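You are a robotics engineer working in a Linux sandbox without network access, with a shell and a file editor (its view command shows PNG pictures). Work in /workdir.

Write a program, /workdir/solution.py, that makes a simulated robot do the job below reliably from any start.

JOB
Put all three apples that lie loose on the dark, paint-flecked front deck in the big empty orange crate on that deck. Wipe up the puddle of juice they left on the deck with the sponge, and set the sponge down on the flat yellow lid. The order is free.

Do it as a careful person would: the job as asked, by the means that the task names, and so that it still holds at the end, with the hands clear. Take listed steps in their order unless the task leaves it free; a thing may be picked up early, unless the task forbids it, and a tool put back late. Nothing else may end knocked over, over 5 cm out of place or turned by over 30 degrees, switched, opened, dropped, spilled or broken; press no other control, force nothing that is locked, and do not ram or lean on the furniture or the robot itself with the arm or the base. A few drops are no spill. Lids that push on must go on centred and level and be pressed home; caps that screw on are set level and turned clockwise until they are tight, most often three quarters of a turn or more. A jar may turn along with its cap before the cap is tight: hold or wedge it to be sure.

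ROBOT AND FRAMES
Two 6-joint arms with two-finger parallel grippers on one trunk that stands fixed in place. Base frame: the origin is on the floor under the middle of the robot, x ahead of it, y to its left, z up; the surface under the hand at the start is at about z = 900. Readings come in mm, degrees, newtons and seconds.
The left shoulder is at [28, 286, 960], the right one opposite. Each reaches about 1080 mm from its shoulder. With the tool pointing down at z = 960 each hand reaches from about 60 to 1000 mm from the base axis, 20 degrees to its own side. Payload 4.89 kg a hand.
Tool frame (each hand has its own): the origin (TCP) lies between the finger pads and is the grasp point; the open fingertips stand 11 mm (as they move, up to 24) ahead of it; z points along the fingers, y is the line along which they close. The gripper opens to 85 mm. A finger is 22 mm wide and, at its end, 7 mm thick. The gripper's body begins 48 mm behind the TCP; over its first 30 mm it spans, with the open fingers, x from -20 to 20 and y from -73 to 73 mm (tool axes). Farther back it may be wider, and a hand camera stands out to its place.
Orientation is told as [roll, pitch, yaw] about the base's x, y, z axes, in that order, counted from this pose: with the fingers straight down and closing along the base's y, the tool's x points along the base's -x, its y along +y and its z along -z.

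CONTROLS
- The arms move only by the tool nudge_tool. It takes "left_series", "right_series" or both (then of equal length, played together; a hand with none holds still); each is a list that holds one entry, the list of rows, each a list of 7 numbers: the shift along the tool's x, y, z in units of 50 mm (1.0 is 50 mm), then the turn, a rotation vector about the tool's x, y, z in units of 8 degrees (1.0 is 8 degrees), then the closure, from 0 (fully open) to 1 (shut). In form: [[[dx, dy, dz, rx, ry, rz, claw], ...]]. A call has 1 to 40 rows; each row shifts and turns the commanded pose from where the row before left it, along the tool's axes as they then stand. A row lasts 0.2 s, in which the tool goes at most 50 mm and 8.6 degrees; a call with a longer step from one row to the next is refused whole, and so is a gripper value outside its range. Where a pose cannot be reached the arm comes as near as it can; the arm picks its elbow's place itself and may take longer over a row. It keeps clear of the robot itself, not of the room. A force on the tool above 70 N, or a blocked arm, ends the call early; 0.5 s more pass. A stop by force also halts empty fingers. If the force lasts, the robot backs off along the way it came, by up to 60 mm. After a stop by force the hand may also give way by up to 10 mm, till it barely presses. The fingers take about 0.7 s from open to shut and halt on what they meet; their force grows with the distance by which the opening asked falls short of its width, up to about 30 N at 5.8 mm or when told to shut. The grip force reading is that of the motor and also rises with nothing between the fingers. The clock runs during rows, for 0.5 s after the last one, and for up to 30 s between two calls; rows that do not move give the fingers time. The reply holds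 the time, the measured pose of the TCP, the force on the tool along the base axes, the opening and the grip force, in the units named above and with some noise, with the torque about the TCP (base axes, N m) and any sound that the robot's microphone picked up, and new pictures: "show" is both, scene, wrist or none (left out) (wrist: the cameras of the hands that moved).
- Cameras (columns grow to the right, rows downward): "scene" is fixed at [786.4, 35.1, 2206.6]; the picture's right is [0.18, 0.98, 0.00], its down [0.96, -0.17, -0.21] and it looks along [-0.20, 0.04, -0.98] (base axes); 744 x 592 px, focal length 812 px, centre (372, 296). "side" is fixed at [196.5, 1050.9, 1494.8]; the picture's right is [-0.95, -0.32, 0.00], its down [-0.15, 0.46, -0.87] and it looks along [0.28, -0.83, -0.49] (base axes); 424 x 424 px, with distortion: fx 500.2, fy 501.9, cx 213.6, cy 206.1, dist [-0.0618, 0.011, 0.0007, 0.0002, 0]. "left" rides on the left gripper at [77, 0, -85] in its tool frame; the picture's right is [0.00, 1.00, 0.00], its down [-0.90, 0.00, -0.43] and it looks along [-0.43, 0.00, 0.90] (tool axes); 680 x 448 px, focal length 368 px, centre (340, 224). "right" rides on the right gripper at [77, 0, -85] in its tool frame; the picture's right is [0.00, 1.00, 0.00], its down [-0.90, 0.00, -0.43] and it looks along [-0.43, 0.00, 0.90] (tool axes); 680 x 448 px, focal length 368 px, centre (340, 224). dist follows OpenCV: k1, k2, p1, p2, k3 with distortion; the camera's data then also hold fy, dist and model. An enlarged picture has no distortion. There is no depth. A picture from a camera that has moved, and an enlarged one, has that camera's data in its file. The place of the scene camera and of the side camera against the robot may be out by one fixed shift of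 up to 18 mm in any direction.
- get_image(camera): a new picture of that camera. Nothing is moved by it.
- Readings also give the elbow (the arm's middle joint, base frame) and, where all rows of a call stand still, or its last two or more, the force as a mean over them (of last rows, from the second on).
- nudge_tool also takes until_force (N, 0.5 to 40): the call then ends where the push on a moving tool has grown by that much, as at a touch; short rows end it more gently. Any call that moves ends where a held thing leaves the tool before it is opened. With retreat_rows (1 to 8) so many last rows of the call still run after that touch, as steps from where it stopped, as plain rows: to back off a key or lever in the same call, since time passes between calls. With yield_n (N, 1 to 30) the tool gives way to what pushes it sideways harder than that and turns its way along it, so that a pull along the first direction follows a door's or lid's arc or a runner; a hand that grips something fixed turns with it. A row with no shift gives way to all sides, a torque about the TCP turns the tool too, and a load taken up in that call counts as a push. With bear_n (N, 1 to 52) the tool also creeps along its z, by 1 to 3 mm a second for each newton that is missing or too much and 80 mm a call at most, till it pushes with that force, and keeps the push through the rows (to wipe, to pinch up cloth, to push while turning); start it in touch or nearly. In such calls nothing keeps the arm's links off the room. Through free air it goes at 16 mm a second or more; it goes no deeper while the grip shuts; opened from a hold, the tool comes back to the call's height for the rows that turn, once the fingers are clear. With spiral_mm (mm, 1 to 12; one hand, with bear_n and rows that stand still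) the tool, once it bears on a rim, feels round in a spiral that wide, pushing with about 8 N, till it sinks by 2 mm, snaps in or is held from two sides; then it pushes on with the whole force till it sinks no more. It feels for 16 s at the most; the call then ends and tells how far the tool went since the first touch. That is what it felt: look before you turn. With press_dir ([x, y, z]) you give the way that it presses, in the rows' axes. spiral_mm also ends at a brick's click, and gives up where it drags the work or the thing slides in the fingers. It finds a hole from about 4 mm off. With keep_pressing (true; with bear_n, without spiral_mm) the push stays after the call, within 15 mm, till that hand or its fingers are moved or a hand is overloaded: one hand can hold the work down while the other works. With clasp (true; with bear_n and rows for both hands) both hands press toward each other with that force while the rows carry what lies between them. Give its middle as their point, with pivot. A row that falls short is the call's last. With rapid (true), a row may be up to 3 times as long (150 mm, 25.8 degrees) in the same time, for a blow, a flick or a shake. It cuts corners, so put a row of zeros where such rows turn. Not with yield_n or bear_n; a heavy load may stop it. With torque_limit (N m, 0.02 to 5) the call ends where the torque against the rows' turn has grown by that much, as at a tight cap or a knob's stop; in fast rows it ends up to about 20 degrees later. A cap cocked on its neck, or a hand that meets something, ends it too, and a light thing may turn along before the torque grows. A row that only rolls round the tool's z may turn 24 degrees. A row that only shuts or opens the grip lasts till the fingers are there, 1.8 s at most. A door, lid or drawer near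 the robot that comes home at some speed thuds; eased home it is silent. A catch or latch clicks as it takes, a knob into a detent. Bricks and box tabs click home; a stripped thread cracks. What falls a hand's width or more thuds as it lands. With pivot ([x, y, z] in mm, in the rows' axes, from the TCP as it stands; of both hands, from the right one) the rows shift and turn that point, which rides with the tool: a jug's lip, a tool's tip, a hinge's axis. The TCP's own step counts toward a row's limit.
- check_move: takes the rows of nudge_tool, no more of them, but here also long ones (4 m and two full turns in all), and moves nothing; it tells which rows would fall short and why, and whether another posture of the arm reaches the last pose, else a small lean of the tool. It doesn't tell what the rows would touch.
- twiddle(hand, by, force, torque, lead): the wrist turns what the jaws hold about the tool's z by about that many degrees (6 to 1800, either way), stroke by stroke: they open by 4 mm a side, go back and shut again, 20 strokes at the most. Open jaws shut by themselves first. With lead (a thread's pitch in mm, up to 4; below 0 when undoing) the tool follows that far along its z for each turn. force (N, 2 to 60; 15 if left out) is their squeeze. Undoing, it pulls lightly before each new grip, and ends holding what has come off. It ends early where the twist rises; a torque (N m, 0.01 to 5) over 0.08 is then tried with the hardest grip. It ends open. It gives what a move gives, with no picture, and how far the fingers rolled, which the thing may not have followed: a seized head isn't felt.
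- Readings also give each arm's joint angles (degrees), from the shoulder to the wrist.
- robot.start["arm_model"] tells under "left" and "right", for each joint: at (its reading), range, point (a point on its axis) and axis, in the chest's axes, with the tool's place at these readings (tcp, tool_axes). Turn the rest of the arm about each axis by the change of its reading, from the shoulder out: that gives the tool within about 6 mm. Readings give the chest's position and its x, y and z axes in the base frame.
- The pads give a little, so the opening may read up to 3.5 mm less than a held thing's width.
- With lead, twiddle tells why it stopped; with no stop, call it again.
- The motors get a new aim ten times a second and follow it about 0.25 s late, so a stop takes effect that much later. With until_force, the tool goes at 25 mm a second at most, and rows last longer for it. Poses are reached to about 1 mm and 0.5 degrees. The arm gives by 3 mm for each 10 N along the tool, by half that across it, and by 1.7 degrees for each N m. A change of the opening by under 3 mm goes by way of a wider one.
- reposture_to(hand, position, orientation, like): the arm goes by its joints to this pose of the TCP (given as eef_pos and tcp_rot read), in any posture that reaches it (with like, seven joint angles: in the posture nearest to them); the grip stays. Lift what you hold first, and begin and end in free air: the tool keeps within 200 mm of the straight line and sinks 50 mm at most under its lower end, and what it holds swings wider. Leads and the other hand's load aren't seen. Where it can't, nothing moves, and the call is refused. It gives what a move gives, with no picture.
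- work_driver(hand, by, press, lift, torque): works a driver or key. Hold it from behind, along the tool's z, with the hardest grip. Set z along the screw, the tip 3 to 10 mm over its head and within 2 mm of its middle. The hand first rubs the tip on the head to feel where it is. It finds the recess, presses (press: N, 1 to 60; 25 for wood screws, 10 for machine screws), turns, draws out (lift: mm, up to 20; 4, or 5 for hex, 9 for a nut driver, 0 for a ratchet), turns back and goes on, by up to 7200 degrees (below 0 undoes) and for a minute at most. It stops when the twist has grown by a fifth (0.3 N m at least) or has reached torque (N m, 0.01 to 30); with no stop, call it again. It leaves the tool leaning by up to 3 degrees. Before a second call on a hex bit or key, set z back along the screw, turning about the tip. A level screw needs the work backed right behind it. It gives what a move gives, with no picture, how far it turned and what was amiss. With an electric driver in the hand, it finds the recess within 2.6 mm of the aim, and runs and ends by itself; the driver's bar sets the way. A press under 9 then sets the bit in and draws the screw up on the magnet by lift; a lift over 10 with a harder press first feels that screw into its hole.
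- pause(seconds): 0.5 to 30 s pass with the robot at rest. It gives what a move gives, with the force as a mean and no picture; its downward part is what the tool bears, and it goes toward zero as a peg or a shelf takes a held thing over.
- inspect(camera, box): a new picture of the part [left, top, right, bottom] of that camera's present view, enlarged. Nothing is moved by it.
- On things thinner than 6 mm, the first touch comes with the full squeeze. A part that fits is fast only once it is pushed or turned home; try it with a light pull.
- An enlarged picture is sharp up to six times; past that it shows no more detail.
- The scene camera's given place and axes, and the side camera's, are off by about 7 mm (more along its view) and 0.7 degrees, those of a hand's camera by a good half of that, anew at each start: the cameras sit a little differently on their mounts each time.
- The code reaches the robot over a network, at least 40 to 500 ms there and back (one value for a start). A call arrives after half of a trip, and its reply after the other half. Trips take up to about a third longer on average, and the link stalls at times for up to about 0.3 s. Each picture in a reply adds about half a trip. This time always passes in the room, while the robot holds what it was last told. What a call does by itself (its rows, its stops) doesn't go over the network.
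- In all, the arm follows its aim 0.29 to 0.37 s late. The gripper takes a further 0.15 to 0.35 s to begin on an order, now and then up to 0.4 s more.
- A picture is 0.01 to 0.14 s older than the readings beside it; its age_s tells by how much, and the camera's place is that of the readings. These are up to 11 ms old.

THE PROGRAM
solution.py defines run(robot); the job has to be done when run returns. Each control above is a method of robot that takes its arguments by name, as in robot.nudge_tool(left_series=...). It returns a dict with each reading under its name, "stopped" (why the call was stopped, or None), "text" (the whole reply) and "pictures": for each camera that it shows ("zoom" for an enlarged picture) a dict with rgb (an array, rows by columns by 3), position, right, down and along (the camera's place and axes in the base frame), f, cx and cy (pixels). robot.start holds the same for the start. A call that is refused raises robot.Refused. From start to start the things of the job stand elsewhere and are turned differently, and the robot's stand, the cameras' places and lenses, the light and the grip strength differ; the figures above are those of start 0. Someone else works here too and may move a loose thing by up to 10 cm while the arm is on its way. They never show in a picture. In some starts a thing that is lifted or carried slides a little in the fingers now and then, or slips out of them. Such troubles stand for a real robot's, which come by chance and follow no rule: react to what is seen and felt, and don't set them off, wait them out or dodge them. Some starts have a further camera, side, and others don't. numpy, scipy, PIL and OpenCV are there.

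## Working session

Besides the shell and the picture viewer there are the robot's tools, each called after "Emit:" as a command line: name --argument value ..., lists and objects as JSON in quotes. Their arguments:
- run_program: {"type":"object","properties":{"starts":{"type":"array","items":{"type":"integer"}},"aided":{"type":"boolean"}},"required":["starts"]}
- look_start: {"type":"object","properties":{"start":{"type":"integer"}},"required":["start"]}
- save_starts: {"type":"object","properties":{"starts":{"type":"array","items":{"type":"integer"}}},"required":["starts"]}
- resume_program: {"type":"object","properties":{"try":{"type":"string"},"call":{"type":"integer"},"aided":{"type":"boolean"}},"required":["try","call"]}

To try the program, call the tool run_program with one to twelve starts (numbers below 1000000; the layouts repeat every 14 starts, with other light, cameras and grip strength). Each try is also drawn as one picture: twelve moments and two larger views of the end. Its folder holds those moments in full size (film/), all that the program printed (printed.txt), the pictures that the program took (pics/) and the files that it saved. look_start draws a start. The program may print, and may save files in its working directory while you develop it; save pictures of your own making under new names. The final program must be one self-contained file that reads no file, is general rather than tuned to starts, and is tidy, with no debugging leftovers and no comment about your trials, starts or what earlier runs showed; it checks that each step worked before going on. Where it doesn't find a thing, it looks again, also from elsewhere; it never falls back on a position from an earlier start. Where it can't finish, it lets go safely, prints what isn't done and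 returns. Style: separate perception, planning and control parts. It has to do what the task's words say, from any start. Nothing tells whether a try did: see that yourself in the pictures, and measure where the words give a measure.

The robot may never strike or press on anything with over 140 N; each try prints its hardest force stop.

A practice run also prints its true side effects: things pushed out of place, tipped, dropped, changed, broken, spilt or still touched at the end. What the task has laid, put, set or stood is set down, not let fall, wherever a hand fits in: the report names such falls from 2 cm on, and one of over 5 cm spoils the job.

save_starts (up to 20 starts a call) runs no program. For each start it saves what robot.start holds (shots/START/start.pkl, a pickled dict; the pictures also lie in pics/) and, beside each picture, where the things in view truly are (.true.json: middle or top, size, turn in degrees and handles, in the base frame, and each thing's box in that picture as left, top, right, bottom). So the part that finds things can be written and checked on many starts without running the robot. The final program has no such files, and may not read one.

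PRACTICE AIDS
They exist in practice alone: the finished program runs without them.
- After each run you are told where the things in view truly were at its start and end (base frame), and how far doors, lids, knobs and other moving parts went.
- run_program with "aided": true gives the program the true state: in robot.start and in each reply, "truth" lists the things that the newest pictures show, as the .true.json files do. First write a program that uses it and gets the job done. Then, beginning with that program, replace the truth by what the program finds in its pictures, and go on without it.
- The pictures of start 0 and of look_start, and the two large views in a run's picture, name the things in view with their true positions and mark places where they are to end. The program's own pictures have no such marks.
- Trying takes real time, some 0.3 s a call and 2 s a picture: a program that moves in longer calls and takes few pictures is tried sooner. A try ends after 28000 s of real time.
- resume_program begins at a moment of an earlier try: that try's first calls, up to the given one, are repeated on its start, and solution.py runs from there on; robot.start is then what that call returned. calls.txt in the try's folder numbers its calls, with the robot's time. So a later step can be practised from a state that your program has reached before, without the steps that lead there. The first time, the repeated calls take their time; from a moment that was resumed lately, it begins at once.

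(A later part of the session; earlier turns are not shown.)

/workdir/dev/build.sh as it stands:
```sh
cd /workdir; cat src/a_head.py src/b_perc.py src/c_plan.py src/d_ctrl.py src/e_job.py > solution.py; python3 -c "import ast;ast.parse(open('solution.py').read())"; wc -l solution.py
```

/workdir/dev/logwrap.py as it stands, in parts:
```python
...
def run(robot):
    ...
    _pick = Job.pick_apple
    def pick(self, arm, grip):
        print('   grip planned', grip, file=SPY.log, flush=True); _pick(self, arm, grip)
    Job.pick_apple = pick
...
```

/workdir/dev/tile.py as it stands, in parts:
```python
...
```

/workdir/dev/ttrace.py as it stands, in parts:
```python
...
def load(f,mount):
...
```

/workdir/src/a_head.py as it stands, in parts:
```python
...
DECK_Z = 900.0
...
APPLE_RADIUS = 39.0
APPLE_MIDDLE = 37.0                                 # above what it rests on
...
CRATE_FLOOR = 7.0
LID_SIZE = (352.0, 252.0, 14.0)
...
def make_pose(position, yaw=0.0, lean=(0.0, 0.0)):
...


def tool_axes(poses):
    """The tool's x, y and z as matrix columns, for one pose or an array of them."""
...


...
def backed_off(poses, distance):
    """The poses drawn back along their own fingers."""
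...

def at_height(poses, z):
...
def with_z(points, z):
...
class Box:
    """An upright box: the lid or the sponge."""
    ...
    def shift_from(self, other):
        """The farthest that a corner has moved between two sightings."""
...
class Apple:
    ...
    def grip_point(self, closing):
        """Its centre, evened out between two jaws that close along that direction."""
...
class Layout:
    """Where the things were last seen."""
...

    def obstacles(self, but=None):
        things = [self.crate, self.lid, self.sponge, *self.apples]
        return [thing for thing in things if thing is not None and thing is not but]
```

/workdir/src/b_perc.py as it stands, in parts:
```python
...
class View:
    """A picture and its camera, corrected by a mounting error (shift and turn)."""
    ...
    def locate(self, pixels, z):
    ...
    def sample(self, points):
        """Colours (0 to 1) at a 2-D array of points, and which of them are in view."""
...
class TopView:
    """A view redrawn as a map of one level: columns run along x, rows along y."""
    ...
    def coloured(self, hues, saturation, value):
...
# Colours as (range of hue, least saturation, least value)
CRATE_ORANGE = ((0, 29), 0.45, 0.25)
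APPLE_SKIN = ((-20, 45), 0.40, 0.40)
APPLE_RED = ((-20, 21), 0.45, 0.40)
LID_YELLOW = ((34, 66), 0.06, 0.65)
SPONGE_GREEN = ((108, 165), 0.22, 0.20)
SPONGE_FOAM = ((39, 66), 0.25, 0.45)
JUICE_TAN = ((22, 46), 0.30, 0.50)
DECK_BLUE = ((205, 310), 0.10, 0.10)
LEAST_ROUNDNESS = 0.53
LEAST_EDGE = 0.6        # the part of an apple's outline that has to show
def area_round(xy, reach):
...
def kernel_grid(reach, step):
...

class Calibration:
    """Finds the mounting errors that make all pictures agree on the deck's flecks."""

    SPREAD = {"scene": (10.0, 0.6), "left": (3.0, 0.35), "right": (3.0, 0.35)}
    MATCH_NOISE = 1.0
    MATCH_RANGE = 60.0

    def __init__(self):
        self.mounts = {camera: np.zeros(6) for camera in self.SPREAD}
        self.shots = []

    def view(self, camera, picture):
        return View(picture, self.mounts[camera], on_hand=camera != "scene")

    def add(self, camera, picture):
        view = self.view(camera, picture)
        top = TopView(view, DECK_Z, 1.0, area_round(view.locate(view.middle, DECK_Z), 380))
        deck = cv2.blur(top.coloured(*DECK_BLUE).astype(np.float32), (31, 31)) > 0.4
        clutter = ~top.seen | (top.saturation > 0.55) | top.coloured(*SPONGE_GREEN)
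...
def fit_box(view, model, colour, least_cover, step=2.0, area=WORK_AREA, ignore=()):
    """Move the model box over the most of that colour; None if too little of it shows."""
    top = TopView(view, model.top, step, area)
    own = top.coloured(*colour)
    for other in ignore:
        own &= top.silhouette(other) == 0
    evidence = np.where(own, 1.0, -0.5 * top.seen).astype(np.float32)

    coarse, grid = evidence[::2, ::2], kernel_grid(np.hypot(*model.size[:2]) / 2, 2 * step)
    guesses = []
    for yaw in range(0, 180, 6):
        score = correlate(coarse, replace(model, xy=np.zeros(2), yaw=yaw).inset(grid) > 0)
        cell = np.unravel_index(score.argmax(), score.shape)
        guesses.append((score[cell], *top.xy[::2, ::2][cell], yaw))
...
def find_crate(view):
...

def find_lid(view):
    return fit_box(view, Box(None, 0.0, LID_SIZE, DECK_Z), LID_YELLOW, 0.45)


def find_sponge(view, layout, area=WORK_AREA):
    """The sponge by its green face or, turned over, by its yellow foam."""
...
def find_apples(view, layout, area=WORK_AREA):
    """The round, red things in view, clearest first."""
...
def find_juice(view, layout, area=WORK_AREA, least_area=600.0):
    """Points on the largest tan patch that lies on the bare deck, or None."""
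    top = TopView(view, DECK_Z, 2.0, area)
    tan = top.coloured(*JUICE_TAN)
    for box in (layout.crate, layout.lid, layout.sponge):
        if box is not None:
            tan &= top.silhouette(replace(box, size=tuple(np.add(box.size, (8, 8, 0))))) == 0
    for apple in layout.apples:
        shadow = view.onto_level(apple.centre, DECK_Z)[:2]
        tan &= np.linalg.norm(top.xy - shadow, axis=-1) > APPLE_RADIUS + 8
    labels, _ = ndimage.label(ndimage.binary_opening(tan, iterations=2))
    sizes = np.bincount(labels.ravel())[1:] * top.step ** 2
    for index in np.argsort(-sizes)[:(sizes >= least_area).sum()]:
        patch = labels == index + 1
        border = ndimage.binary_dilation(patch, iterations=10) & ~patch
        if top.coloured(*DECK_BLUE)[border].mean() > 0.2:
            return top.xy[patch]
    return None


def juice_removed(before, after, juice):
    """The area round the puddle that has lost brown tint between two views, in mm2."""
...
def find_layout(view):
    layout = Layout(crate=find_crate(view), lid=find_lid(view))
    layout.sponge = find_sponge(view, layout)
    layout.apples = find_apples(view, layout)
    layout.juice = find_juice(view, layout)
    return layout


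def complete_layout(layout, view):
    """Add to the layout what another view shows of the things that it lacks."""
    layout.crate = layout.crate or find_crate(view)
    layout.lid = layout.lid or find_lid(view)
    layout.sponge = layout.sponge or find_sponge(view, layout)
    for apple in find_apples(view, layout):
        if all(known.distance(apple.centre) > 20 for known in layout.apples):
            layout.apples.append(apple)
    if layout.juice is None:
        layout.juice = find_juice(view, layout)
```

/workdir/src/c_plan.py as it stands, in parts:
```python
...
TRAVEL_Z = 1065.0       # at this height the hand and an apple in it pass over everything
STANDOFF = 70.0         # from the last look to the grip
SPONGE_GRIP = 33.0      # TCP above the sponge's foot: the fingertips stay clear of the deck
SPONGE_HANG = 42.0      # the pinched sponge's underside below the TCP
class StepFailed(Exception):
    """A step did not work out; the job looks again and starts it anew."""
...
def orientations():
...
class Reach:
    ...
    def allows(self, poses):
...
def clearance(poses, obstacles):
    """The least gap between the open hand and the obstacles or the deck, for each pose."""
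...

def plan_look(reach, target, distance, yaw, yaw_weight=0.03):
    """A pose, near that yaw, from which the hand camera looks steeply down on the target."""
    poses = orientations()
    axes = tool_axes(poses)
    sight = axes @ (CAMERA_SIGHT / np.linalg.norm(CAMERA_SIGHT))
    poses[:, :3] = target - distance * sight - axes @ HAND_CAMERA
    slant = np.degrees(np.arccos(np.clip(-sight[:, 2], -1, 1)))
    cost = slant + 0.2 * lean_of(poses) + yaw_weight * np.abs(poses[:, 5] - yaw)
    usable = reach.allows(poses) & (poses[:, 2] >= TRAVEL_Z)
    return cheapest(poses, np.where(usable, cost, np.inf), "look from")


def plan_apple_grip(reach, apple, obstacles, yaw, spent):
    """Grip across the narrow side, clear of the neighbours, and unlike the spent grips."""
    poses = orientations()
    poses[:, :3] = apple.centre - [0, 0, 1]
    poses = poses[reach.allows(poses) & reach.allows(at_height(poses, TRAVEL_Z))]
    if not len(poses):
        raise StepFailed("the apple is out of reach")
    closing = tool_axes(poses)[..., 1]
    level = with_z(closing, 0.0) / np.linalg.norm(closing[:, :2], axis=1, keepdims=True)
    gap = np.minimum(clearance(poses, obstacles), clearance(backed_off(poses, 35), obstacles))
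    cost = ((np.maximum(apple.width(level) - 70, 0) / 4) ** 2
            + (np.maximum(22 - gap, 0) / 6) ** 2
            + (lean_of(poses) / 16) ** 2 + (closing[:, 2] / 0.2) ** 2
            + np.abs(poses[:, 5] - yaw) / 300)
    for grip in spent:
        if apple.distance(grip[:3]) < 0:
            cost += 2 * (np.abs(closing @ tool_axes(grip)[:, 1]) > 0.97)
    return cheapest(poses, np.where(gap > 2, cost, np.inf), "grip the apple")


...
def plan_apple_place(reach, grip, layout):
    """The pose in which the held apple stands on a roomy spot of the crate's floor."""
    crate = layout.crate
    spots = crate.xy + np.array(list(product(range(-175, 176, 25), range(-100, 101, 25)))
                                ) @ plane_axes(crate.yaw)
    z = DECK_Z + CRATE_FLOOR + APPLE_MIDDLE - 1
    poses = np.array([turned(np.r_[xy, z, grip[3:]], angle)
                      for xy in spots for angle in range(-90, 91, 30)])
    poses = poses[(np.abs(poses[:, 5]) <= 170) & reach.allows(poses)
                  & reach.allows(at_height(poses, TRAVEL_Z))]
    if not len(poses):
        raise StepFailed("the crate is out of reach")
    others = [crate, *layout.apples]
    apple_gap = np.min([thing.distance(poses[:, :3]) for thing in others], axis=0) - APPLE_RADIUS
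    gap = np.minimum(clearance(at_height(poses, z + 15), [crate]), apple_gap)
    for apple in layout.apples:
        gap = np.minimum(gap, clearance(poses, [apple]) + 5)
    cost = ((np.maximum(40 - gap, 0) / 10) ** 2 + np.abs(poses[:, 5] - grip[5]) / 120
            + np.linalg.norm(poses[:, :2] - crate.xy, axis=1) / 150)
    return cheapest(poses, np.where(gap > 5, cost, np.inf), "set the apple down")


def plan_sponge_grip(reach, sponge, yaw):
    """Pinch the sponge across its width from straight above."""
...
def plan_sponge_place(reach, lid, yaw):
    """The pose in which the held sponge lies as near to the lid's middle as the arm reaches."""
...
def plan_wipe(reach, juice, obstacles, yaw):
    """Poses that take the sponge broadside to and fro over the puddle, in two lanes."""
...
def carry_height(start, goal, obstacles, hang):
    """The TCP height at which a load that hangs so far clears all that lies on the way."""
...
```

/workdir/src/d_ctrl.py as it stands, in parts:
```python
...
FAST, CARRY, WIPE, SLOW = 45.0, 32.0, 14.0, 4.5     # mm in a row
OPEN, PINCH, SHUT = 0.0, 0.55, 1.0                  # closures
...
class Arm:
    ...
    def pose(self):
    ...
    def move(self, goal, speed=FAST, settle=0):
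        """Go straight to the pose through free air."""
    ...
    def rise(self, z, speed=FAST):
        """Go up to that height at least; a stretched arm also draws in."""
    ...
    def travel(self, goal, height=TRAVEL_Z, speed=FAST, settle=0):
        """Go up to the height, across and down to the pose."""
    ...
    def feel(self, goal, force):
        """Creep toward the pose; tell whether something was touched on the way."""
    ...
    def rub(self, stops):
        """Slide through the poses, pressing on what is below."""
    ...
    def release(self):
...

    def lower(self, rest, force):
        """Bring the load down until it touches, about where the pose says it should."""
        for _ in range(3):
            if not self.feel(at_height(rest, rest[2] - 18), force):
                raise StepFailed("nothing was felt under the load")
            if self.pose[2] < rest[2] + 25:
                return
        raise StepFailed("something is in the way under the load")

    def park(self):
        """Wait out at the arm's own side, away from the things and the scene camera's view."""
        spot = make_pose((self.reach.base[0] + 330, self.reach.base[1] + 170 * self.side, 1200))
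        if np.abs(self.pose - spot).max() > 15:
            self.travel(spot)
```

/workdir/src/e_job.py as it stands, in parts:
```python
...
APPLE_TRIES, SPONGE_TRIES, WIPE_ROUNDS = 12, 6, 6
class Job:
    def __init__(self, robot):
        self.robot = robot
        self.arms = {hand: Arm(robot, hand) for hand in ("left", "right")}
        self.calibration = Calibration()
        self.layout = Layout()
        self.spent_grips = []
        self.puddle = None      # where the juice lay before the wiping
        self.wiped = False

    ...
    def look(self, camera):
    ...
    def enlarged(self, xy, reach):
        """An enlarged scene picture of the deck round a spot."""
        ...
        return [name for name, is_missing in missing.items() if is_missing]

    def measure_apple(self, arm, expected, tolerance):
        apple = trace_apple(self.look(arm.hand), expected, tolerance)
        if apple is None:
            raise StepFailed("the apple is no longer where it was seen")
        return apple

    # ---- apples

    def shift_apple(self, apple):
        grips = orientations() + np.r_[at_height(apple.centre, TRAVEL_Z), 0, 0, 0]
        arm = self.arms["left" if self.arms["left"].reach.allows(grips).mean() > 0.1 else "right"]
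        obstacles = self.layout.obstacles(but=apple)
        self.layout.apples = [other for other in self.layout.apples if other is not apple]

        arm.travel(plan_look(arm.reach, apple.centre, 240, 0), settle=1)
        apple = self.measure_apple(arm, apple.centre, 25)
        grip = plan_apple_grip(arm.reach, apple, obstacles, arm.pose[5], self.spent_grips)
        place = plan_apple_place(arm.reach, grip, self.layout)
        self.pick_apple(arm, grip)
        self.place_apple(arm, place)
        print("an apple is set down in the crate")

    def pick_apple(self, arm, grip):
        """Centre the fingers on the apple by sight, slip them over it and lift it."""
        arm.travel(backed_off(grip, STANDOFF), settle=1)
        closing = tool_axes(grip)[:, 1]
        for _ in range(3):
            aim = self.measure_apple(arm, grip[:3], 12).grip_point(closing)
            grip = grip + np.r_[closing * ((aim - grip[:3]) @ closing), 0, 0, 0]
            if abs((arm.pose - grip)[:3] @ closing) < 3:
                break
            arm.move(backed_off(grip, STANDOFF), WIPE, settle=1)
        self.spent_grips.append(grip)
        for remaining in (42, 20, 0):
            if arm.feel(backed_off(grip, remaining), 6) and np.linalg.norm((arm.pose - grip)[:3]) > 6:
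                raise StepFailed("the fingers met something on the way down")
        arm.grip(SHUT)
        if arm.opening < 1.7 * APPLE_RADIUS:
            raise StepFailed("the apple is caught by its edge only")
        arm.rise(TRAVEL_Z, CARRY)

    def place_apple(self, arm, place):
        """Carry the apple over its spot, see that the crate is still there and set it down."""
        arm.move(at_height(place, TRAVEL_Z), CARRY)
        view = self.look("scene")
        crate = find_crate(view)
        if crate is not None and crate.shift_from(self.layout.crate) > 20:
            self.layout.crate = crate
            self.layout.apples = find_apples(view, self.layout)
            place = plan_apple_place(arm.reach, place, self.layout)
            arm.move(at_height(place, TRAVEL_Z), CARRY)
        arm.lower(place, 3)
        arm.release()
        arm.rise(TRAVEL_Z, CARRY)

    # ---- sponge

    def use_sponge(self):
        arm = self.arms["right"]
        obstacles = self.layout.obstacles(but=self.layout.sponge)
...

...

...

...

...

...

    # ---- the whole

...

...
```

```bash
cd /workdir && python3 - <<'E'
def edit(p,pairs):
    s=open(p).read()
    for a,b in pairs:
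        assert s.count(a)==1,a
        s=s.replace(a,b)
    open(p,'w').write(s)
s=open('src/d_ctrl.py').read()
a=s.index('    def lower'); b=s.index('    def park')
s=s[:a]+'''    def lower(self, rest, force):
        """Bring the load down until it touches twice at one height, near that of the pose."""
        touched = np.inf
        for _ in range(5):
            if not self.feel(at_height(rest, rest[2] - 20), force):
                raise StepFailed("nothing was felt under the load")
            if touched - self.pose[2] < 5 and self.pose[2] < rest[2] + 25:
                return
            touched = self.pose[2]
        raise StepFailed("something is in the way under the load")

'''+s[b:]
open('src/d_ctrl.py','w').write(s)
edit('src/c_plan.py',[
("poses[:, :3] = apple.centre - [0, 0, 1]","poses[:, :3] = at_height(apple.centre, apple.centre[2] - APPLE_SINK)"),
("z = DECK_Z + CRATE_FLOOR + APPLE_MIDDLE - 1","z = DECK_Z + CRATE_FLOOR + APPLE_MIDDLE - APPLE_SINK"),
("SPONGE_GRIP = 33.0 ","APPLE_SINK = 4.0        # TCP below the apple's middle, which leaves it room to slide\nSPONGE_GRIP = 33.0 "),
('''def plan_look(''','''def choose_arm(arms, thing, goal):
    """The arm nearer to the goal, unless the thing is hard for it to reach."""
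    grips = orientations() + make_pose((*thing.xy, TRAVEL_Z))
    arms = sorted(arms, key=lambda arm: np.linalg.norm(goal.xy - arm.reach.base[:2]))
    return max(arms, key=lambda arm: min(arm.reach.allows(grips).mean(), 0.1))


def plan_look('''),
])
edit('src/a_head.py',[
('''    def obstacles(self, but=None):
        things = [self.crate, self.lid, self.sponge, *self.apples]
        return [thing for thing in things if thing is not None and thing is not but]
''','''    def obstacles(self):
        return [thing for thing in (self.crate, self.lid, self.sponge, *self.apples) if thing]
''')])
s=open('src/e_job.py').read()
a=s.index('    # ---- apples'); b=s.index('    # ---- the whole')
s=s[:a]+'''    # ---- apples

    def shift_apple(self, apple):
        arm = choose_arm(self.arms.values(), apple, self.layout.crate)
        self.layout.apples = [other for other in self.layout.apples if other is not apple]
        arm.travel(plan_look(arm.reach, apple.centre, 240, 0), settle=1)
        apple = self.measure_apple(arm, apple.centre, 25)
        grip = plan_apple_grip(arm.reach, apple, self.layout, arm.pose[5], self.spent_grips)
        place = plan_apple_place(arm.reach, grip, self.layout)
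        self.pick_apple(arm, apple, grip)
        self.place_apple(arm, place)
        print("an apple is set down in the crate")

    def pick_apple(self, arm, apple, grip):
        """Centre the fingers on the apple by sight, slip them over it and lift it."""
        arm.travel(backed_off(grip, STANDOFF), settle=1)
        closing = tool_axes(grip)[:, 1]
        for _ in range(3):
            aim = self.measure_apple(arm, apple.centre, 12).grip_point(closing)
            grip = grip + make_pose(closing * ((aim - grip[:3]) @ closing))
            if abs((arm.pose - grip)[:3] @ closing) < 3:
                break
            arm.move(backed_off(grip, STANDOFF), GENTLE, settle=1)
        self.spent_grips.append(grip)
        for remaining in (44, 22, 0):
            if arm.feel(backed_off(grip, remaining), 6) and np.linalg.norm((arm.pose - grip)[:3]) > 8:
                raise StepFailed("the fingers met something on the way down")
        arm.grip(SHUT)
        if arm.opening < 1.7 * APPLE_RADIUS:
            raise StepFailed("the apple is caught by its edge only")
        arm.rise(TRAVEL_Z, CARRY)

    def place_apple(self, arm, place):
        """Carry the apple over its spot, see that the crate is still there and set it down."""
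        arm.move(at_height(place, TRAVEL_Z), CARRY)
        view = self.look("scene")
        crate = find_crate(view)
        if crate and crate.shift_from(self.layout.crate) > 20:
            self.layout.crate = crate
            self.layout.apples = find_apples(view, self.layout)
            place = plan_apple_place(arm.reach, place, self.layout)
            arm.move(at_height(place, TRAVEL_Z), CARRY)
        arm.move(at_height(place, place[2] + 40), GENTLE)
        arm.lower(place, 3)
        arm.release()
        arm.rise(TRAVEL_Z, CARRY)

    # ---- sponge

    def use_sponge(self):
        arm = choose_arm(self.arms.values(), self.layout.sponge, self.layout.lid)
        self.pick_sponge(arm, self.layout.sponge)
        self.layout.sponge = None
        if self.puddle is not None and not self.wiped:
            self.wipe(arm)
        self.place_sponge(arm)
        print("the sponge is set down on the lid")

    def pick_sponge(self, arm, expected):
        grip = plan_sponge_grip(arm.reach, expected, 0)
        height = TRAVEL_Z if arm.reach.allows(at_height(grip, TRAVEL_Z)) else grip[2] + STANDOFF
        arm.travel(backed_off(grip, STANDOFF), height, settle=1)
        sponge = find_sponge(self.look(arm.hand), self.layout, area_round(grip, 110))
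        if sponge is None or sponge.shift_from(expected) > 25:
            raise StepFailed("the sponge is no longer where it was seen")
        grip = plan_sponge_grip(arm.reach, sponge, grip[5])
        arm.move(backed_off(grip, 30), GENTLE)
        if arm.feel(grip, 4) and arm.pose[2] > grip[2] + 4:
            raise StepFailed("the fingers met something on the way down")
        arm.grip(PINCH)

    def carry_sponge(self, arm, goal):
        """Take the sponge to above the pose, no higher than the way there asks."""
        height = carry_height(arm.pose, goal, self.layout.obstacles(), SPONGE_HANG)
        arm.travel(at_height(goal, height), height, CARRY)

    def lid_has_moved(self):
        lid = find_lid(self.look("scene"))
        moved = lid is not None and lid.shift_from(self.layout.lid) > 15
        if moved:
            self.layout.lid = lid
        return moved

    def view_puddle(self, arm):
        """Hold the sponge aside; return a close view of the puddle and the juice that it shows."""
        middle = self.puddle.mean(axis=0)
        self.carry_sponge(arm, make_pose((middle[0], middle[1] + 175 * arm.side, 0), arm.pose[5]))
        self.lid_has_moved()
        view = self.calibration.view("scene", self.enlarged(middle, 110))
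        return view, find_juice(view, self.layout, area_round(middle, 100), least_area=40)

    def wipe(self, arm):
        """Wipe round after round, until one of them finds nothing more to take up."""
        view, juice = self.view_puddle(arm)
        for _ in range(WIPE_ROUNDS):
            if juice is not None:
                self.puddle = np.vstack([self.puddle, juice])
            stops = plan_wipe(arm.reach, self.puddle, self.layout.obstacles(), arm.pose[5])
            self.carry_sponge(arm, stops[0])
            arm.lower(stops[0], 3)
            arm.rub(stops)
            before = view
            view, juice = self.view_puddle(arm)
            removed = juice_removed(before, view, self.puddle)
            print(f"a round of wiping took juice off {removed} mm2")
            if juice is None and removed < 60:
                self.wiped = True
                return

    def place_sponge(self, arm):
        """Carry the sponge over the lid, see that the lid is still there and set it down."""
        for _ in range(3):
            place = plan_sponge_place(arm.reach, self.layout.lid, arm.pose[5])
            self.carry_sponge(arm, place)
            if not self.lid_has_moved():
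                break
        arm.lower(place, 2)
        arm.release()
        arm.rise(arm.pose[2] + 60, GENTLE)

'''+s[b:]
open('src/e_job.py','w').write(s)
edit('src/c_plan.py',[("def plan_apple_grip(reach, apple, obstacles, yaw, spent):","def plan_apple_grip(reach, apple, layout, yaw, spent):"),
("    gap = np.minimum(clearance(poses, obstacles), clearance(backed_off(poses, 35), obstacles))\n","    gap = np.min([clearance(backed_off(poses, back), layout.obstacles()) for back in (0, 35)], axis=0)\n")])
E
sed -i 's/\bWIPE\b/GENTLE/g' src/d_ctrl.py; grep -n "GENTLE" src/d_ctrl.py; sed -i 's/def pick(self, arm, grip)/def pick(self, arm, apple, grip)/; s/_pick(self, arm, grip)/_pick(self, arm, apple, grip)/' dev/logwrap.py; sh dev/build.sh; cat dev/tp.py
```

```text
4:FAST, CARRY, GENTLE, SLOW = 45.0, 32.0, 14.0, 4.5     # mm in a row
16:        steps = np.r_[0.4, np.ones(count), 0.4] if speed > GENTLE and count > 1 else np.ones(count)
103:            if not self._play(path_rows(self.pose, goals, GENTLE, self.closure), bear_n=WIPE_FORCE):
1088 solution.py
import pickle,json,sys,time
exec(open('src/a_head.py').read()+open('src/b_perc.py').read())
np.set_printoptions(precision=1,suppress=True,linewidth=170)
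def wrap(a,m=180): return (a+m/2)%m-m/2
if __name__=='__main__':
  E={k:[] for k in ('crate','lid','sponge','apple','dir84','dir82','dir78','juice','w84','w82','w78')}
  for s in range(int(sys.argv[1]),int(sys.argv[2])):
    d=pickle.load(open(f'shots/{s}/start.pkl','rb'))
    T=json.load(open(f'shots/{s}/pics/000_scene.true.json'))['things']
    t0=time.time()
    C=Calibration()
    for c in ('scene','left','right'): C.add(c,d['pictures'][c])
    sup=C.solve(); t1=time.time()
    v=C.view('scene',d['pictures']['scene'])
    L=find_layout(v); J=find_juice(v,L); t2=time.time()
    out=[]
    for t in T:
        c=np.array(t['centre'])
        if t['name']=='apple':
            a=min(L.apples,key=lambda a:np.linalg.norm(a.centre-c))
            e=(a.centre-c)[:2]; E['apple'].append(np.linalg.norm(e))
            an=np.arange(0,180,3.); w=a.width(with_z(heading(an),0)); k=str(int(t['size'][1]))
            E['dir'+k].append(wrap(an[w.argmin()]-t['yaw'])); E['w'+k].append((w.min(),w.max()))
            if np.linalg.norm(e)>8: out.append(('apple',e))
        else:
            k={'crate':'crate','crate lid':'lid','sponge':'sponge'}[t['name']]; b=getattr(L,k)
            if b is None: out.append((k,None)); continue
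            if k=='sponge':
                q=np.array(t['corners'])[:,:2]; e1,e2=q[1]-q[0]+q[2]-q[3],q[2]-q[1]+q[3]-q[0]; e=e1 if np.linalg.norm(e1)>np.linalg.norm(e2) else e2; yaw=np.degrees(np.arctan2(e[1],e[0]))
            else: yaw=t['yaw']
            e=np.r_[b.xy-c[:2],wrap(b.yaw-yaw)]; E[k].append((np.linalg.norm(e[:2]),abs(e[2])))
            if np.linalg.norm(e[:2])>8 or abs(e[2])>4: out.append((k,e))
    E['juice'].append(len(J)*4 if J is not None else 0)
    if out or min(sup.values())<15 or len(L.apples)!=3 or J is None: print(s,sup,len(L.apples),None if J is None else (J.mean(0),len(J)*4),out,'t %.1f %.1f'%(t1-t0,t2-t1))
  for k,v in E.items(): print(k,np.percentile(v,[0,10,50,90,100],axis=0).T.tolist().__repr__() if 0 else np.percentile(v,[0,10,50,90,100],axis=0).T.ravel())
```

Emit:
save_starts --starts '[60,61,62,63,64,65,66,67,68,69,70,71,72,73,74,75,76,77,78,79]'

```text
shots/60: start.pkl, pics/000_scene.true.json, pics/000_right.true.json, pics/000_left.true.json, pics/000_side.true.json
shots/61: start.pkl, pics/000_scene.true.json, pics/000_right.true.json, pics/000_left.true.json, pics/000_side.true.json
shots/62: start.pkl, pics/000_scene.true.json, pics/000_right.true.json, pics/000_left.true.json, pics/000_side.true.json
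shots/63: start.pkl, pics/000_scene.true.json, pics/000_right.true.json, pics/000_left.true.json, pics/000_side.true.json
shots/64: start.pkl, pics/000_scene.true.json, pics/000_right.true.json, pics/000_left.true.json, pics/000_side.true.json
shots/65: start.pkl, pics/000_scene.true.json, pics/000_right.true.json, pics/000_left.true.json, pics/000_side.true.json
shots/66: start.pkl, pics/000_scene.true.json, pics/000_right.true.json, pics/000_left.true.json, pics/000_side.true.json
shots/67: start.pkl, pics/000_scene.true.json, pics/000_right.true.json, pics/000_left.true.json, pics/000_side.true.json
shots/68: start.pkl, pics/000_scene.true.json, pics/000_right.true.json, pics/000_left.true.json, pics/000_side.true.json
shots/69: start.pkl, pics/000_scene.true.json, pics/000_right.true.json, pics/000_left.true.json, pics/000_side.true.json
shots/70: start.pkl, pics/000_scene.true.json, pics/000_right.true.json, pics/000_left.true.json, pics/000_side.true.json
shots/71: start.pkl, pics/000_scene.true.json, pics/000_right.true.json, pics/000_left.true.json, pics/000_side.true.json
shots/72: start.pkl, pics/000_scene.true.json, pics/000_right.true.json, pics/000_left.true.json, pics/000_side.true.json
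shots/73: start.pkl, pics/000_scene.true.json, pics/000_right.true.json, pics/000_left.true.json, pics/000_side.true.json
shots/74: start.pkl, pics/000_scene.true.json, pics/000_right.true.json, pics/000_left.true.json, pics/000_side.true.json
shots/75: start.pkl, pics/000_scene.true.json, pics/000_right.true.json, pics/000_left.true.json, pics/000_side.true.json
shots/76: start.pkl, pics/000_scene.true.json, pics/000_right.true.json, pics/000_left.true.json, pics/000_side.true.json
shots/77: start.pkl, pics/000_scene.true.json, pics/000_right.true.json, pics/000_left.true.json, pics/000_side.true.json
shots/78: start.pkl, pics/000_scene.true.json, pics/000_right.true.json, pics/000_left.true.json, pics/000_side.true.json
shots/79: start.pkl, pics/000_scene.true.json, pics/000_right.true.json, pics/000_left.true.json, pics/000_side.true.json
```

Emit:
save_starts --starts '[80,81,82,83,84,85,86,87,88,89,90,91,92,93,94,95,96,97,98,99]'

```text
shots/80: start.pkl, pics/000_scene.true.json, pics/000_right.true.json, pics/000_left.true.json, pics/000_side.true.json
shots/81: start.pkl, pics/000_scene.true.json, pics/000_right.true.json, pics/000_left.true.json, pics/000_side.true.json
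shots/82: start.pkl, pics/000_scene.true.json, pics/000_right.true.json, pics/000_left.true.json, pics/000_side.true.json
shots/83: start.pkl, pics/000_scene.true.json, pics/000_right.true.json, pics/000_left.true.json, pics/000_side.true.json
shots/84: start.pkl, pics/000_scene.true.json, pics/000_right.true.json, pics/000_left.true.json, pics/000_side.true.json
shots/85: start.pkl, pics/000_scene.true.json, pics/000_right.true.json, pics/000_left.true.json, pics/000_side.true.json
shots/86: start.pkl, pics/000_scene.true.json, pics/000_right.true.json, pics/000_left.true.json, pics/000_side.true.json
shots/87: start.pkl, pics/000_scene.true.json, pics/000_right.true.json, pics/000_left.true.json, pics/000_side.true.json
shots/88: start.pkl, pics/000_scene.true.json, pics/000_right.true.json, pics/000_left.true.json, pics/000_side.true.json
shots/89: start.pkl, pics/000_scene.true.json, pics/000_right.true.json, pics/000_left.true.json, pics/000_side.true.json
shots/90: start.pkl, pics/000_scene.true.json, pics/000_right.true.json, pics/000_left.true.json, pics/000_side.true.json
shots/91: start.pkl, pics/000_scene.true.json, pics/000_right.true.json, pics/000_left.true.json, pics/000_side.true.json
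shots/92: start.pkl, pics/000_scene.true.json, pics/000_right.true.json, pics/000_left.true.json, pics/000_side.true.json
shots/93: start.pkl, pics/000_scene.true.json, pics/000_right.true.json, pics/000_left.true.json, pics/000_side.true.json
shots/94: start.pkl, pics/000_scene.true.json, pics/000_right.true.json, pics/000_left.true.json, pics/000_side.true.json
shots/95: start.pkl, pics/000_scene.true.json, pics/000_right.true.json, pics/000_left.true.json, pics/000_side.true.json
shots/96: start.pkl, pics/000_scene.true.json, pics/000_right.true.json, pics/000_left.true.json, pics/000_side.true.json
shots/97: start.pkl, pics/000_scene.true.json, pics/000_right.true.json, pics/000_left.true.json, pics/000_side.true.json
shots/98: start.pkl, pics/000_scene.true.json, pics/000_right.true.json, pics/000_left.true.json, pics/000_side.true.json
shots/99: start.pkl, pics/000_scene.true.json, pics/000_right.true.json, pics/000_left.true.json, pics/000_side.true.json
```

```bash
cd /workdir && nproc && cat > dev/tp2.py <<'E'
import pickle,json,sys,os,glob
os.environ['OMP_NUM_THREADS']='1'; os.environ['OPENBLAS_NUM_THREADS']='1'
exec(open('src/a_head.py').read()+open('src/b_perc.py').read())
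cv2.setNumThreads(1)
from multiprocessing import Pool
np.set_printoptions(precision=1,suppress=True,linewidth=170)
def wrap(a,m=180): return (a+m/2)%m-m/2
def one(a):
    s,g=a
    d=pickle.load(open(f'shots/{s}/start.pkl','rb')); T=json.load(open(f'shots/{s}/pics/000_scene.true.json'))['things']
    p=dict(d['pictures']['scene']); p['rgb']=np.clip(p['rgb']*np.array(g),0,255).astype(np.uint8)
    v=View(p,np.zeros(6)); L=find_layout(v); out=[]
    for t in T:
        c=np.array(t['centre'])
        if t['name']=='apple':
            if not L.apples or min(np.linalg.norm(a.centre-c) for a in L.apples)>55: out.append('apple')
        else:
            k={'crate':'crate','crate lid':'lid','sponge':'sponge'}[t['name']]; b=getattr(L,k)
            if b is None: out.append(k+' none')
            elif np.linalg.norm(b.xy-c[:2])>55 or (k!='sponge' and abs(wrap(b.yaw-t['yaw']))>4): out.append(k+' WRONG')
    J=0 if L.juice is None else len(L.juice)*4
    if not 4300<J<6800: out.append(f'juice {J}')
    return s,out,J
if __name__=='__main__':
    S=sorted(int(x[6:]) for x in glob.glob('shots/*'))
    for g in eval(sys.argv[1]):
        R=Pool(os.cpu_count()).map(one,[(s,g) for s in S]); B=[(s,o) for s,o,_ in R if o]
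        print(g,len(S),'juice',np.percentile([r[2] for r in R],[0,5,50,100]),'bad',len(B),B[:14],flush=True)
E
time python3 dev/tp2.py "[1.0]"
```

```text
2
1.0 100 juice [4252.  5395.8 5642.  6020. ] bad 1 [(2, ['juice 4252'])]
real	0m55.958s
user	1m39.904s
sys	0m4.102s
```

```bash
cd /workdir && cat > dev/tcol.py <<'E'
import pickle,json,sys,os,glob
exec(open('src/a_head.py').read()+open('src/b_perc.py').read())
np.set_printoptions(precision=2,suppress=True,linewidth=170)
R={k:[] for k in('juice','lid','crate','sponge','deck','apple')}
for s in range(100):
    d=pickle.load(open(f'shots/{s}/start.pkl','rb')); v=View(d['pictures']['scene'],np.zeros(6)); L=find_layout(v)
    def hsv(P):
        c,seen=v.sample(P[None]); h=cv2.cvtColor(c,cv2.COLOR_RGB2HSV)[0][seen[0]]; h[:,0]=(h[:,0]+40)%360-40; return np.median(h,0)
    g=kernel_grid(20,4).reshape(-1,2)
    R['juice'].append(hsv(with_z(L.juice.mean(0)+g,900))); R['lid'].append(hsv(with_z(L.lid.xy+3*g,914))); R['crate'].append(hsv(with_z(L.crate.xy+4*g,907)))
    R['sponge'].append(hsv(with_z(L.sponge.xy+g*.8,932))); R['deck'].append(hsv(with_z(L.juice.mean(0)+[0,80]+g*.5,900))); R['apple'].append(np.mean([hsv(with_z(a.xy+g,937)) for a in L.apples],0))
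for k,v in R.items():
    v=np.array(v); print(k,*[np.percentile(v[:,i],[0,3,50,97,100]) for i in range(3)])
J=np.array(R['juice']); o=np.argsort(-J[:,0]); print(o[:8],J[o[:8]],o[-5:],J[o[-5:]])
np.save('/tmp/o.npy',np.r_[o[:3],o[-3:]])
E
python3 dev/tcol.py; python3 dev/tile.py /tmp/t.png 3 0.7 $(python3 -c "
import numpy as np
print(*[f'shots/{i}/pics/000_scene.png' for i in np.load('/tmp/o.npy')])")
```

```text
juice [24.35 25.64 28.18 30.31 43.53] [0.46 0.47 0.56 0.63 0.64] [0.65 0.69 0.79 0.94 1.  ]
lid [36.22 40.53 48.07 60.   60.  ] [0.14 0.33 0.42 0.51 0.57] [0.86 0.89 1.   1.   1.  ]
crate [13.75 14.41 15.46 17.33 25.88] [0.51 0.57 0.62 0.67 0.71] [0.79 0.83 0.92 1.   1.  ]
sponge [111.02 123.3  131.47 138.86 142.63] [0.32 0.34 0.37 0.4  0.42] [0.4  0.41 0.49 0.55 0.77]
deck [248.36 251.55 263.31 279.22 293.78] [0.2  0.21 0.25 0.29 0.3 ] [0.25 0.26 0.31 0.37 0.49]
apple [ 5.52  5.97  7.73  9.66 14.76] [0.59 0.69 0.72 0.75 0.77] [0.8  0.81 0.91 0.99 1.  ]
[ 2 94  6 77  9 51 16 80] [[43.53  0.48  1.  ]
 [31.49  0.56  0.7 ]
 [31.45  0.57  0.75]
 [30.28  0.57  0.7 ]
 [30.26  0.58  0.77]
 [30.21  0.57  0.83]
 [30.18  0.59  0.83]
 [30.07  0.52  0.78]] [69 14 41 98 43] [[25.96  0.57  0.72]
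 [25.64  0.47  0.86]
 [25.52  0.51  0.94]
 [25.51  0.61  0.74]
 [24.35  0.53  0.89]]
```

View /tmp/t.png

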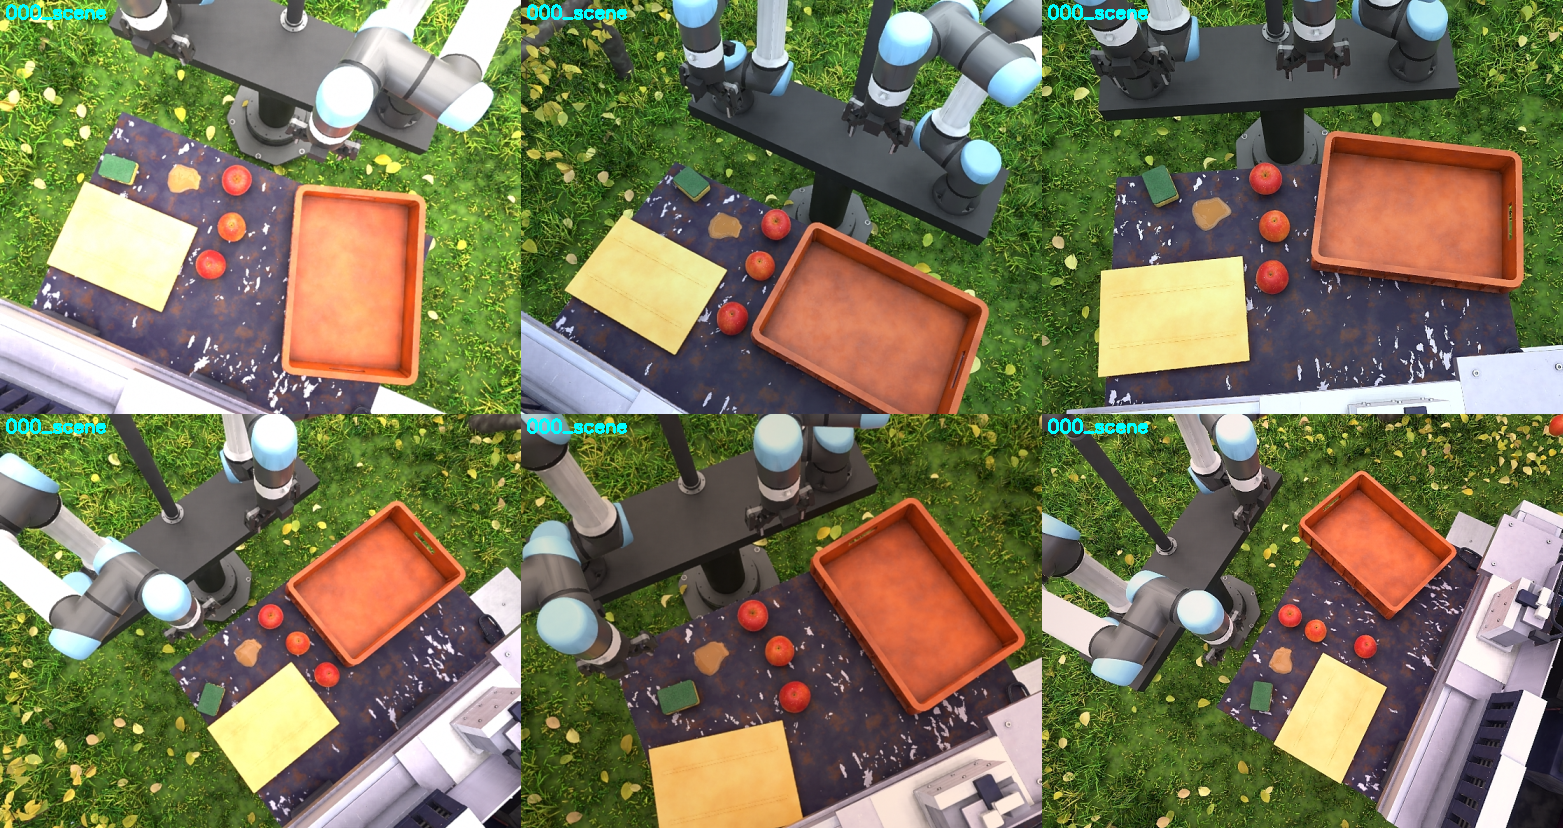

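```bash
cd /workdir && python3 - <<'E'
import pickle,cv2,numpy as np
for s in (2,94):
    d=pickle.load(open(f'shots/{s}/start.pkl','rb')); a=d['pictures']['scene']['rgb']; b=cv2.imread(f'shots/{s}/pics/000_scene.png')[...,::-1]
    print(np.abs(a.astype(int)-b).max(), a.mean((0,1)), [d['pictures'][c]['rgb'].mean().round() for c in d['pictures']])
print(a.shape, pickle.load(open(f'shots/2/start.pkl','rb'))['pictures']['scene']['rgb'][250:258:2,258:266:2].reshape(-1,3)[:6])
M=[]
for s in range(100):
    d=pickle.load(open(f'shots/{s}/start.pkl','rb')); M.append([d['pictures'][c]['rgb'].mean() for c in ('scene','left','right')])
print(np.percentile(M,[0,3,50,97,100],axis=0).round())
E
sed -i 's/S=sorted(int(x\[6:\]) for x in glob.glob(.shots\/\*.))/S=sorted(int(x[6:]) for x in glob.glob("shots\/*"))[:int(sys.argv[2])]/' dev/tp2.py; python3 dev/tp2.py "[0.65,1.3,1.6,(1.12,1,0.88),(0.88,1,1.12),(1,0.9,1),(1,1.1,1)]" 42
```

```text
0 [155.3798882  153.64240955 115.56304717] [np.float64(142.0), np.float64(83.0), np.float64(87.0), np.float64(83.0)]
0 [106.77715417 108.76336594  81.03676257] [np.float64(99.0), np.float64(94.0), np.float64(89.0), np.float64(75.0)]
(592, 744, 3) [[255 233 150]
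 [243 215 133]
 [255 241 163]
 [254 232 153]
 [255 230 145]
 [255 243 163]]
[[ 88.  71.  66.]
 [ 91.  74.  73.]
 [103.  89.  86.]
 [120. 104.  97.]
 [142. 131. 108.]]
0.65 42 juice [    0.     0.  3872. 89360.] bad 42 [(0, ['lid none', 'juice 4208']), (1, ['lid none', 'juice 3668']), (2, ['lid none', 'juice 4156']), (3, ['lid none', 'juice 0']), (4, ['lid none', 'juice 3312']), (5, ['lid none', 'juice 0']), (6, ['lid none', 'juice 0']), (7, ['lid none', 'juice 3808']), (8, ['lid none', 'juice 11208']), (9, ['lid none', 'juice 0']), (10, ['lid none']), (11, ['lid none', 'juice 3760']), (12, ['lid none', 'juice 0']), (13, ['lid none', 'juice 3744'])]
1.3 42 juice [1744.  5432.8 5640.  5904. ] bad 1 [(2, ['apple', 'crate none', 'apple', 'lid WRONG', 'juice 1744'])]
1.6 42 juice [    0.     0.  3020. 11420.] bad 28 [(0, ['lid none', 'juice 0']), (2, ['apple', 'crate none', 'apple', 'apple', 'sponge none', 'lid WRONG', 'juice 1712']), (4, ['juice 1336']), (6, ['juice 3256']), (7, ['lid none', 'juice 2032']), (8, ['juice 1244']), (9, ['lid none', 'juice 4004']), (10, ['juice 0']), (11, ['juice 720']), (13, ['juice 1140']), (14, ['juice 0']), (16, ['lid WRONG', 'juice 0']), (17, ['crate none', 'juice 11420']), (18, ['crate none', 'lid WRONG', 'juice 8020'])]
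(1.12, 1, 0.88) 42 juice [   0.    0.    0. 6168.] bad 38 [(1, ['sponge none', 'juice 0']), (2, ['sponge WRONG', 'juice 0']), (3, ['sponge none', 'juice 0']), (4, ['sponge none', 'juice 0']), (5, ['sponge none', 'juice 0']), (7, ['sponge none', 'juice 0']), (9, ['juice 0']), (10, ['sponge none', 'juice 0']), (11, ['sponge none', 'juice 0']), (12, ['sponge none', 'juice 0']), (13, ['sponge none', 'juice 0']), (14, ['sponge none', 'juice 0']), (15, ['sponge none', 'juice 0']), (16, ['sponge none', 'juice 0'])]
(0.88, 1, 1.12) 42 juice [2220.  4136.8 4938.  5320. ] bad 27 [(0, ['lid none']), (2, ['apple', 'crate none', 'lid none']), (3, ['lid none']), (4, ['lid none', 'juice 4244']), (6, ['lid none', 'juice 4208']), (7, ['lid none']), (8, ['lid none']), (9, ['lid none']), (10, ['lid none']), (11, ['lid none', 'juice 4136']), (14, ['juice 4264']), (16, ['lid none']), (17, ['lid none']), (18, ['lid none'])]
(1, 0.9, 1) 42 juice [    0.     0.     0. 94356.] bad 42 [(0, ['juice 0']), (1, ['juice 0']), (2, ['lid none']), (3, ['juice 0']), (4, ['juice 0']), (5, ['lid none', 'juice 93752']), (6, ['juice 0']), (7, ['juice 0']), (8, ['juice 0']), (9, ['juice 0']), (10, ['juice 0']), (11, ['juice 0']), (12, ['lid none', 'juice 91672']), (13, ['lid none', 'juice 90296'])]
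(1, 1.1, 1) 42 juice [   0.  5556.2 5876.  6244. ] bad 1 [(2, ['juice 0'])]
```

```bash
cd /workdir && cat > dev/tcast.py <<'E'
import pickle,json,sys,os,glob
exec(open('src/a_head.py').read()+open('src/b_perc.py').read())
np.set_printoptions(precision=3,suppress=True,linewidth=170)
R={k:[] for k in('scene','left','right')}
for s in range(100):
    d=pickle.load(open(f'shots/{s}/start.pkl','rb'))
    for c in R:
        v=View(d['pictures'][c],np.zeros(6),c!='scene'); t=TopView(v,900,4.,((450,1000),(-350,450)))
        m=t.seen&(t.value<0.62)&(t.saturation<0.45)&(t.rgb[...,2]>t.rgb[...,1])
        col=np.median(t.rgb[m],0) if m.sum()>200 else np.full(3,np.nan)
        R[c].append([col[1],col[0]/col[1],col[2]/col[1],m.sum()])
for k,v in R.items():
    v=np.array(v); print(k); [print('  ',n,np.nanpercentile(v[:,i],[0,2,10,50,90,98,100])) for i,n in enumerate(('G','R/G','B/G','n'))]
v=np.array(R['scene']); print(np.sort(v[:,0])[-8:])
E
python3 dev/tcast.py
```

```text
scene
   G [0.179 0.192 0.21  0.238 0.259 0.274 0.376]
   R/G [1.044 1.069 1.093 1.129 1.174 1.212 1.252]
   B/G [1.189 1.219 1.243 1.278 1.318 1.344 1.36 ]
   n [ 9254.    9571.68 10799.3  12360.   14283.2  15580.78 15876.  ]
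left
   G [0.178 0.181 0.196 0.223 0.269 0.296 0.3  ]
   R/G [1.06  1.084 1.101 1.141 1.183 1.228 1.247]
   B/G [1.252 1.263 1.296 1.329 1.365 1.387 1.409]
   n [ 3174.    3624.22  4695.8   6471.5  10166.9  11325.34 12737.  ]
right
   G [0.185 0.194 0.214 0.251 0.284 0.311 0.315]
   R/G [0.966 1.048 1.109 1.148 1.202 1.21  1.264]
   B/G [1.224 1.251 1.271 1.302 1.337 1.377 1.411]
   n [3688.   4035.38 4667.8  5768.5  7149.6  7801.6  8057.  ]
[0.262 0.262 0.263 0.266 0.268 0.274 0.28  0.376]
```

```bash
cd /workdir && cat > dev/ed.py <<'E'
def edit(p,pairs):
    s=open(p).read()
    for a,b in pairs:
        assert s.count(a)==1,(s.count(a),a)
        s=s.replace(a,b)
    open(p,'w').write(s)
E
python3 - <<'E'
import sys; sys.path.insert(0,'dev')
from ed import edit
edit('src/b_perc.py',[
('''CRATE_ORANGE = ((0, 29), 0.45, 0.25)''','''CRATE_ORANGE = ((0, 36), 0.42, 0.25)'''),
('''APPLE_SKIN = ((-20, 45), 0.40, 0.40)
APPLE_RED = ((-20, 21), 0.45, 0.40)
LID_YELLOW = ((34, 66), 0.06, 0.65)
''','''APPLE_SKIN = ((-20, 50), 0.40, 0.35)
APPLE_RED = ((-20, 21), 0.45, 0.35)
LID_YELLOW = ((32, 78), 0.06, 0.55)
'''),
('''JUICE_TAN = ((22, 46), 0.30, 0.50)
DECK_BLUE = ((205, 310), 0.10, 0.10)
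''','''JUICE_TAN = ((22, 64), 0.27, 0.48)
DECK_BLUE = ((205, 310), 0.10, 0.10)
DECK_TINT = np.array([1.13, 1.0, 1.29])     # red, green and blue, as parts of the green
'''),
('''class Calibration:
    """Finds the mounting errors that make all pictures agree on the deck's flecks."""
''','''def white_balance(top):
    """A colour table that gives the deck its own tint back and leaves clipped highlights alone."""
    dull = top.seen & (top.value < 0.7) & (top.saturation < 0.5)
    deck = top.rgb[dull & (top.rgb[..., 2] > top.rgb[..., 1])]
    colour = np.median(deck, axis=0) if len(deck) > 0.1 * top.seen.sum() else DECK_TINT
    gains = np.clip(DECK_TINT * colour[1] / colour, 0.8, 1.2)
    table = [np.interp(range(256), (0, 210, 255), (0, 210 * gain, 255)) for gain in gains]
    return np.dstack(table).round().astype(np.uint8)


class Calibration:
    """Finds each camera's colour cast, and the mounting errors that make the deck's flecks agree."""
'''),
('''        self.shots = []

    def view(self, camera, picture):
        return View(picture, self.mounts[camera], on_hand=camera != "scene")

    def add(self, camera, picture):
        view = self.view(camera, picture)
        top = TopView(view, DECK_Z, 1.0, area_round(view.locate(view.middle, DECK_Z), 380))
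''','''        self.colour_tables = {}
        self.shots = []

    def view(self, camera, picture):
        if camera in self.colour_tables:
            picture = dict(picture, rgb=cv2.LUT(picture["rgb"], self.colour_tables[camera]))
        return View(picture, self.mounts[camera], on_hand=camera != "scene")

    def add(self, camera, picture):
        raw = View(picture, self.mounts[camera], on_hand=camera != "scene")
        area = area_round(raw.locate(raw.middle, DECK_Z), 380)
        self.colour_tables[camera] = white_balance(TopView(raw, DECK_Z, 4.0, area))
        view = self.view(camera, picture)
        top = TopView(view, DECK_Z, 1.0, area)
'''),
('''    for other in ignore:
        own &=''','''    for other in filter(None, ignore):
        own &='''),
('''def find_lid(view):
    return fit_box(view, Box(None, 0.0, LID_SIZE, DECK_Z), LID_YELLOW, 0.45)
''','''def find_lid(view, layout):
    return fit_box(view, Box(None, 0.0, LID_SIZE, DECK_Z), LID_YELLOW, 0.45, ignore=[layout.crate])
'''),
('''    layout = Layout(crate=find_crate(view), lid=find_lid(view))
    layout.sponge = find_sponge(view, layout)
    layout.apples = find_apples(view, layout)
    layout.juice = find_juice(view, layout)
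    return layout
''','''    layout = Layout()
    complete_layout(layout, view)
    return layout
'''),
('layout.lid or find_lid(view)','layout.lid or find_lid(view, layout)'),
('''        if top.coloured(*DECK_BLUE)[border].mean() > 0.2:''','''        if sizes[index] < 30000 and top.coloured(*DECK_BLUE)[border].mean() > 0.2:'''),
])
edit('src/e_job.py',[('find_lid(self.look("scene"))','find_lid(self.look("scene"), self.layout)')])
edit('dev/tp2.py',[("v=View(p,np.zeros(6)); L=find_layout(v)","C=Calibration(); raw=View(p,np.zeros(6)); C.colour_tables['scene']=white_balance(TopView(raw,900,4.,area_round((600,0),380))); v=C.view('scene',p); L=find_layout(v)")])
E
python3 dev/tp2.py "[1.0]" 100;  python3 dev/tp2.py "[0.75,1.3,1.6,(1.08,1,0.92),(0.92,1,1.08),(1,0.93,1),(1,1.07,1)]" 42
```

```text
1.0 100 juice [5212.  5331.8 5548.  5928. ] bad 0 []
0.75 42 juice [   0.  5088.4 5390.  5812. ] bad 1 [(23, ['juice 0'])]
1.3 42 juice [3364.  5368.2 5544.  6096. ] bad 1 [(2, ['apple', 'crate none', 'apple', 'lid WRONG', 'juice 3364'])]
1.6 42 juice [1312.  2529.2 5370.  6104. ] bad 19 [(0, ['lid none']), (2, ['apple', 'crate none', 'apple', 'apple', 'sponge none', 'lid WRONG', 'juice 3968']), (4, ['juice 2480']), (7, ['lid none']), (9, ['lid none']), (11, ['juice 4068']), (13, ['juice 4224']), (14, ['juice 3464']), (16, ['lid none']), (18, ['lid none']), (20, ['lid none']), (22, ['lid none', 'juice 3772']), (33, ['lid WRONG']), (34, ['lid none'])]
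(1.08, 1, 0.92) 42 juice [1936.  5353.2 5536.  6000. ] bad 1 [(41, ['juice 1936'])]
(0.92, 1, 1.08) 42 juice [5072.  5159.2 5396.  5880. ] bad 1 [(2, ['lid none'])]
(1, 0.93, 1) 42 juice [2104.  5264.4 5480.  5828. ] bad 2 [(38, ['juice 3740']), (41, ['juice 2104'])]
(1, 1.07, 1) 42 juice [5432.  5484.2 5642.  6076. ] bad 0 []
```

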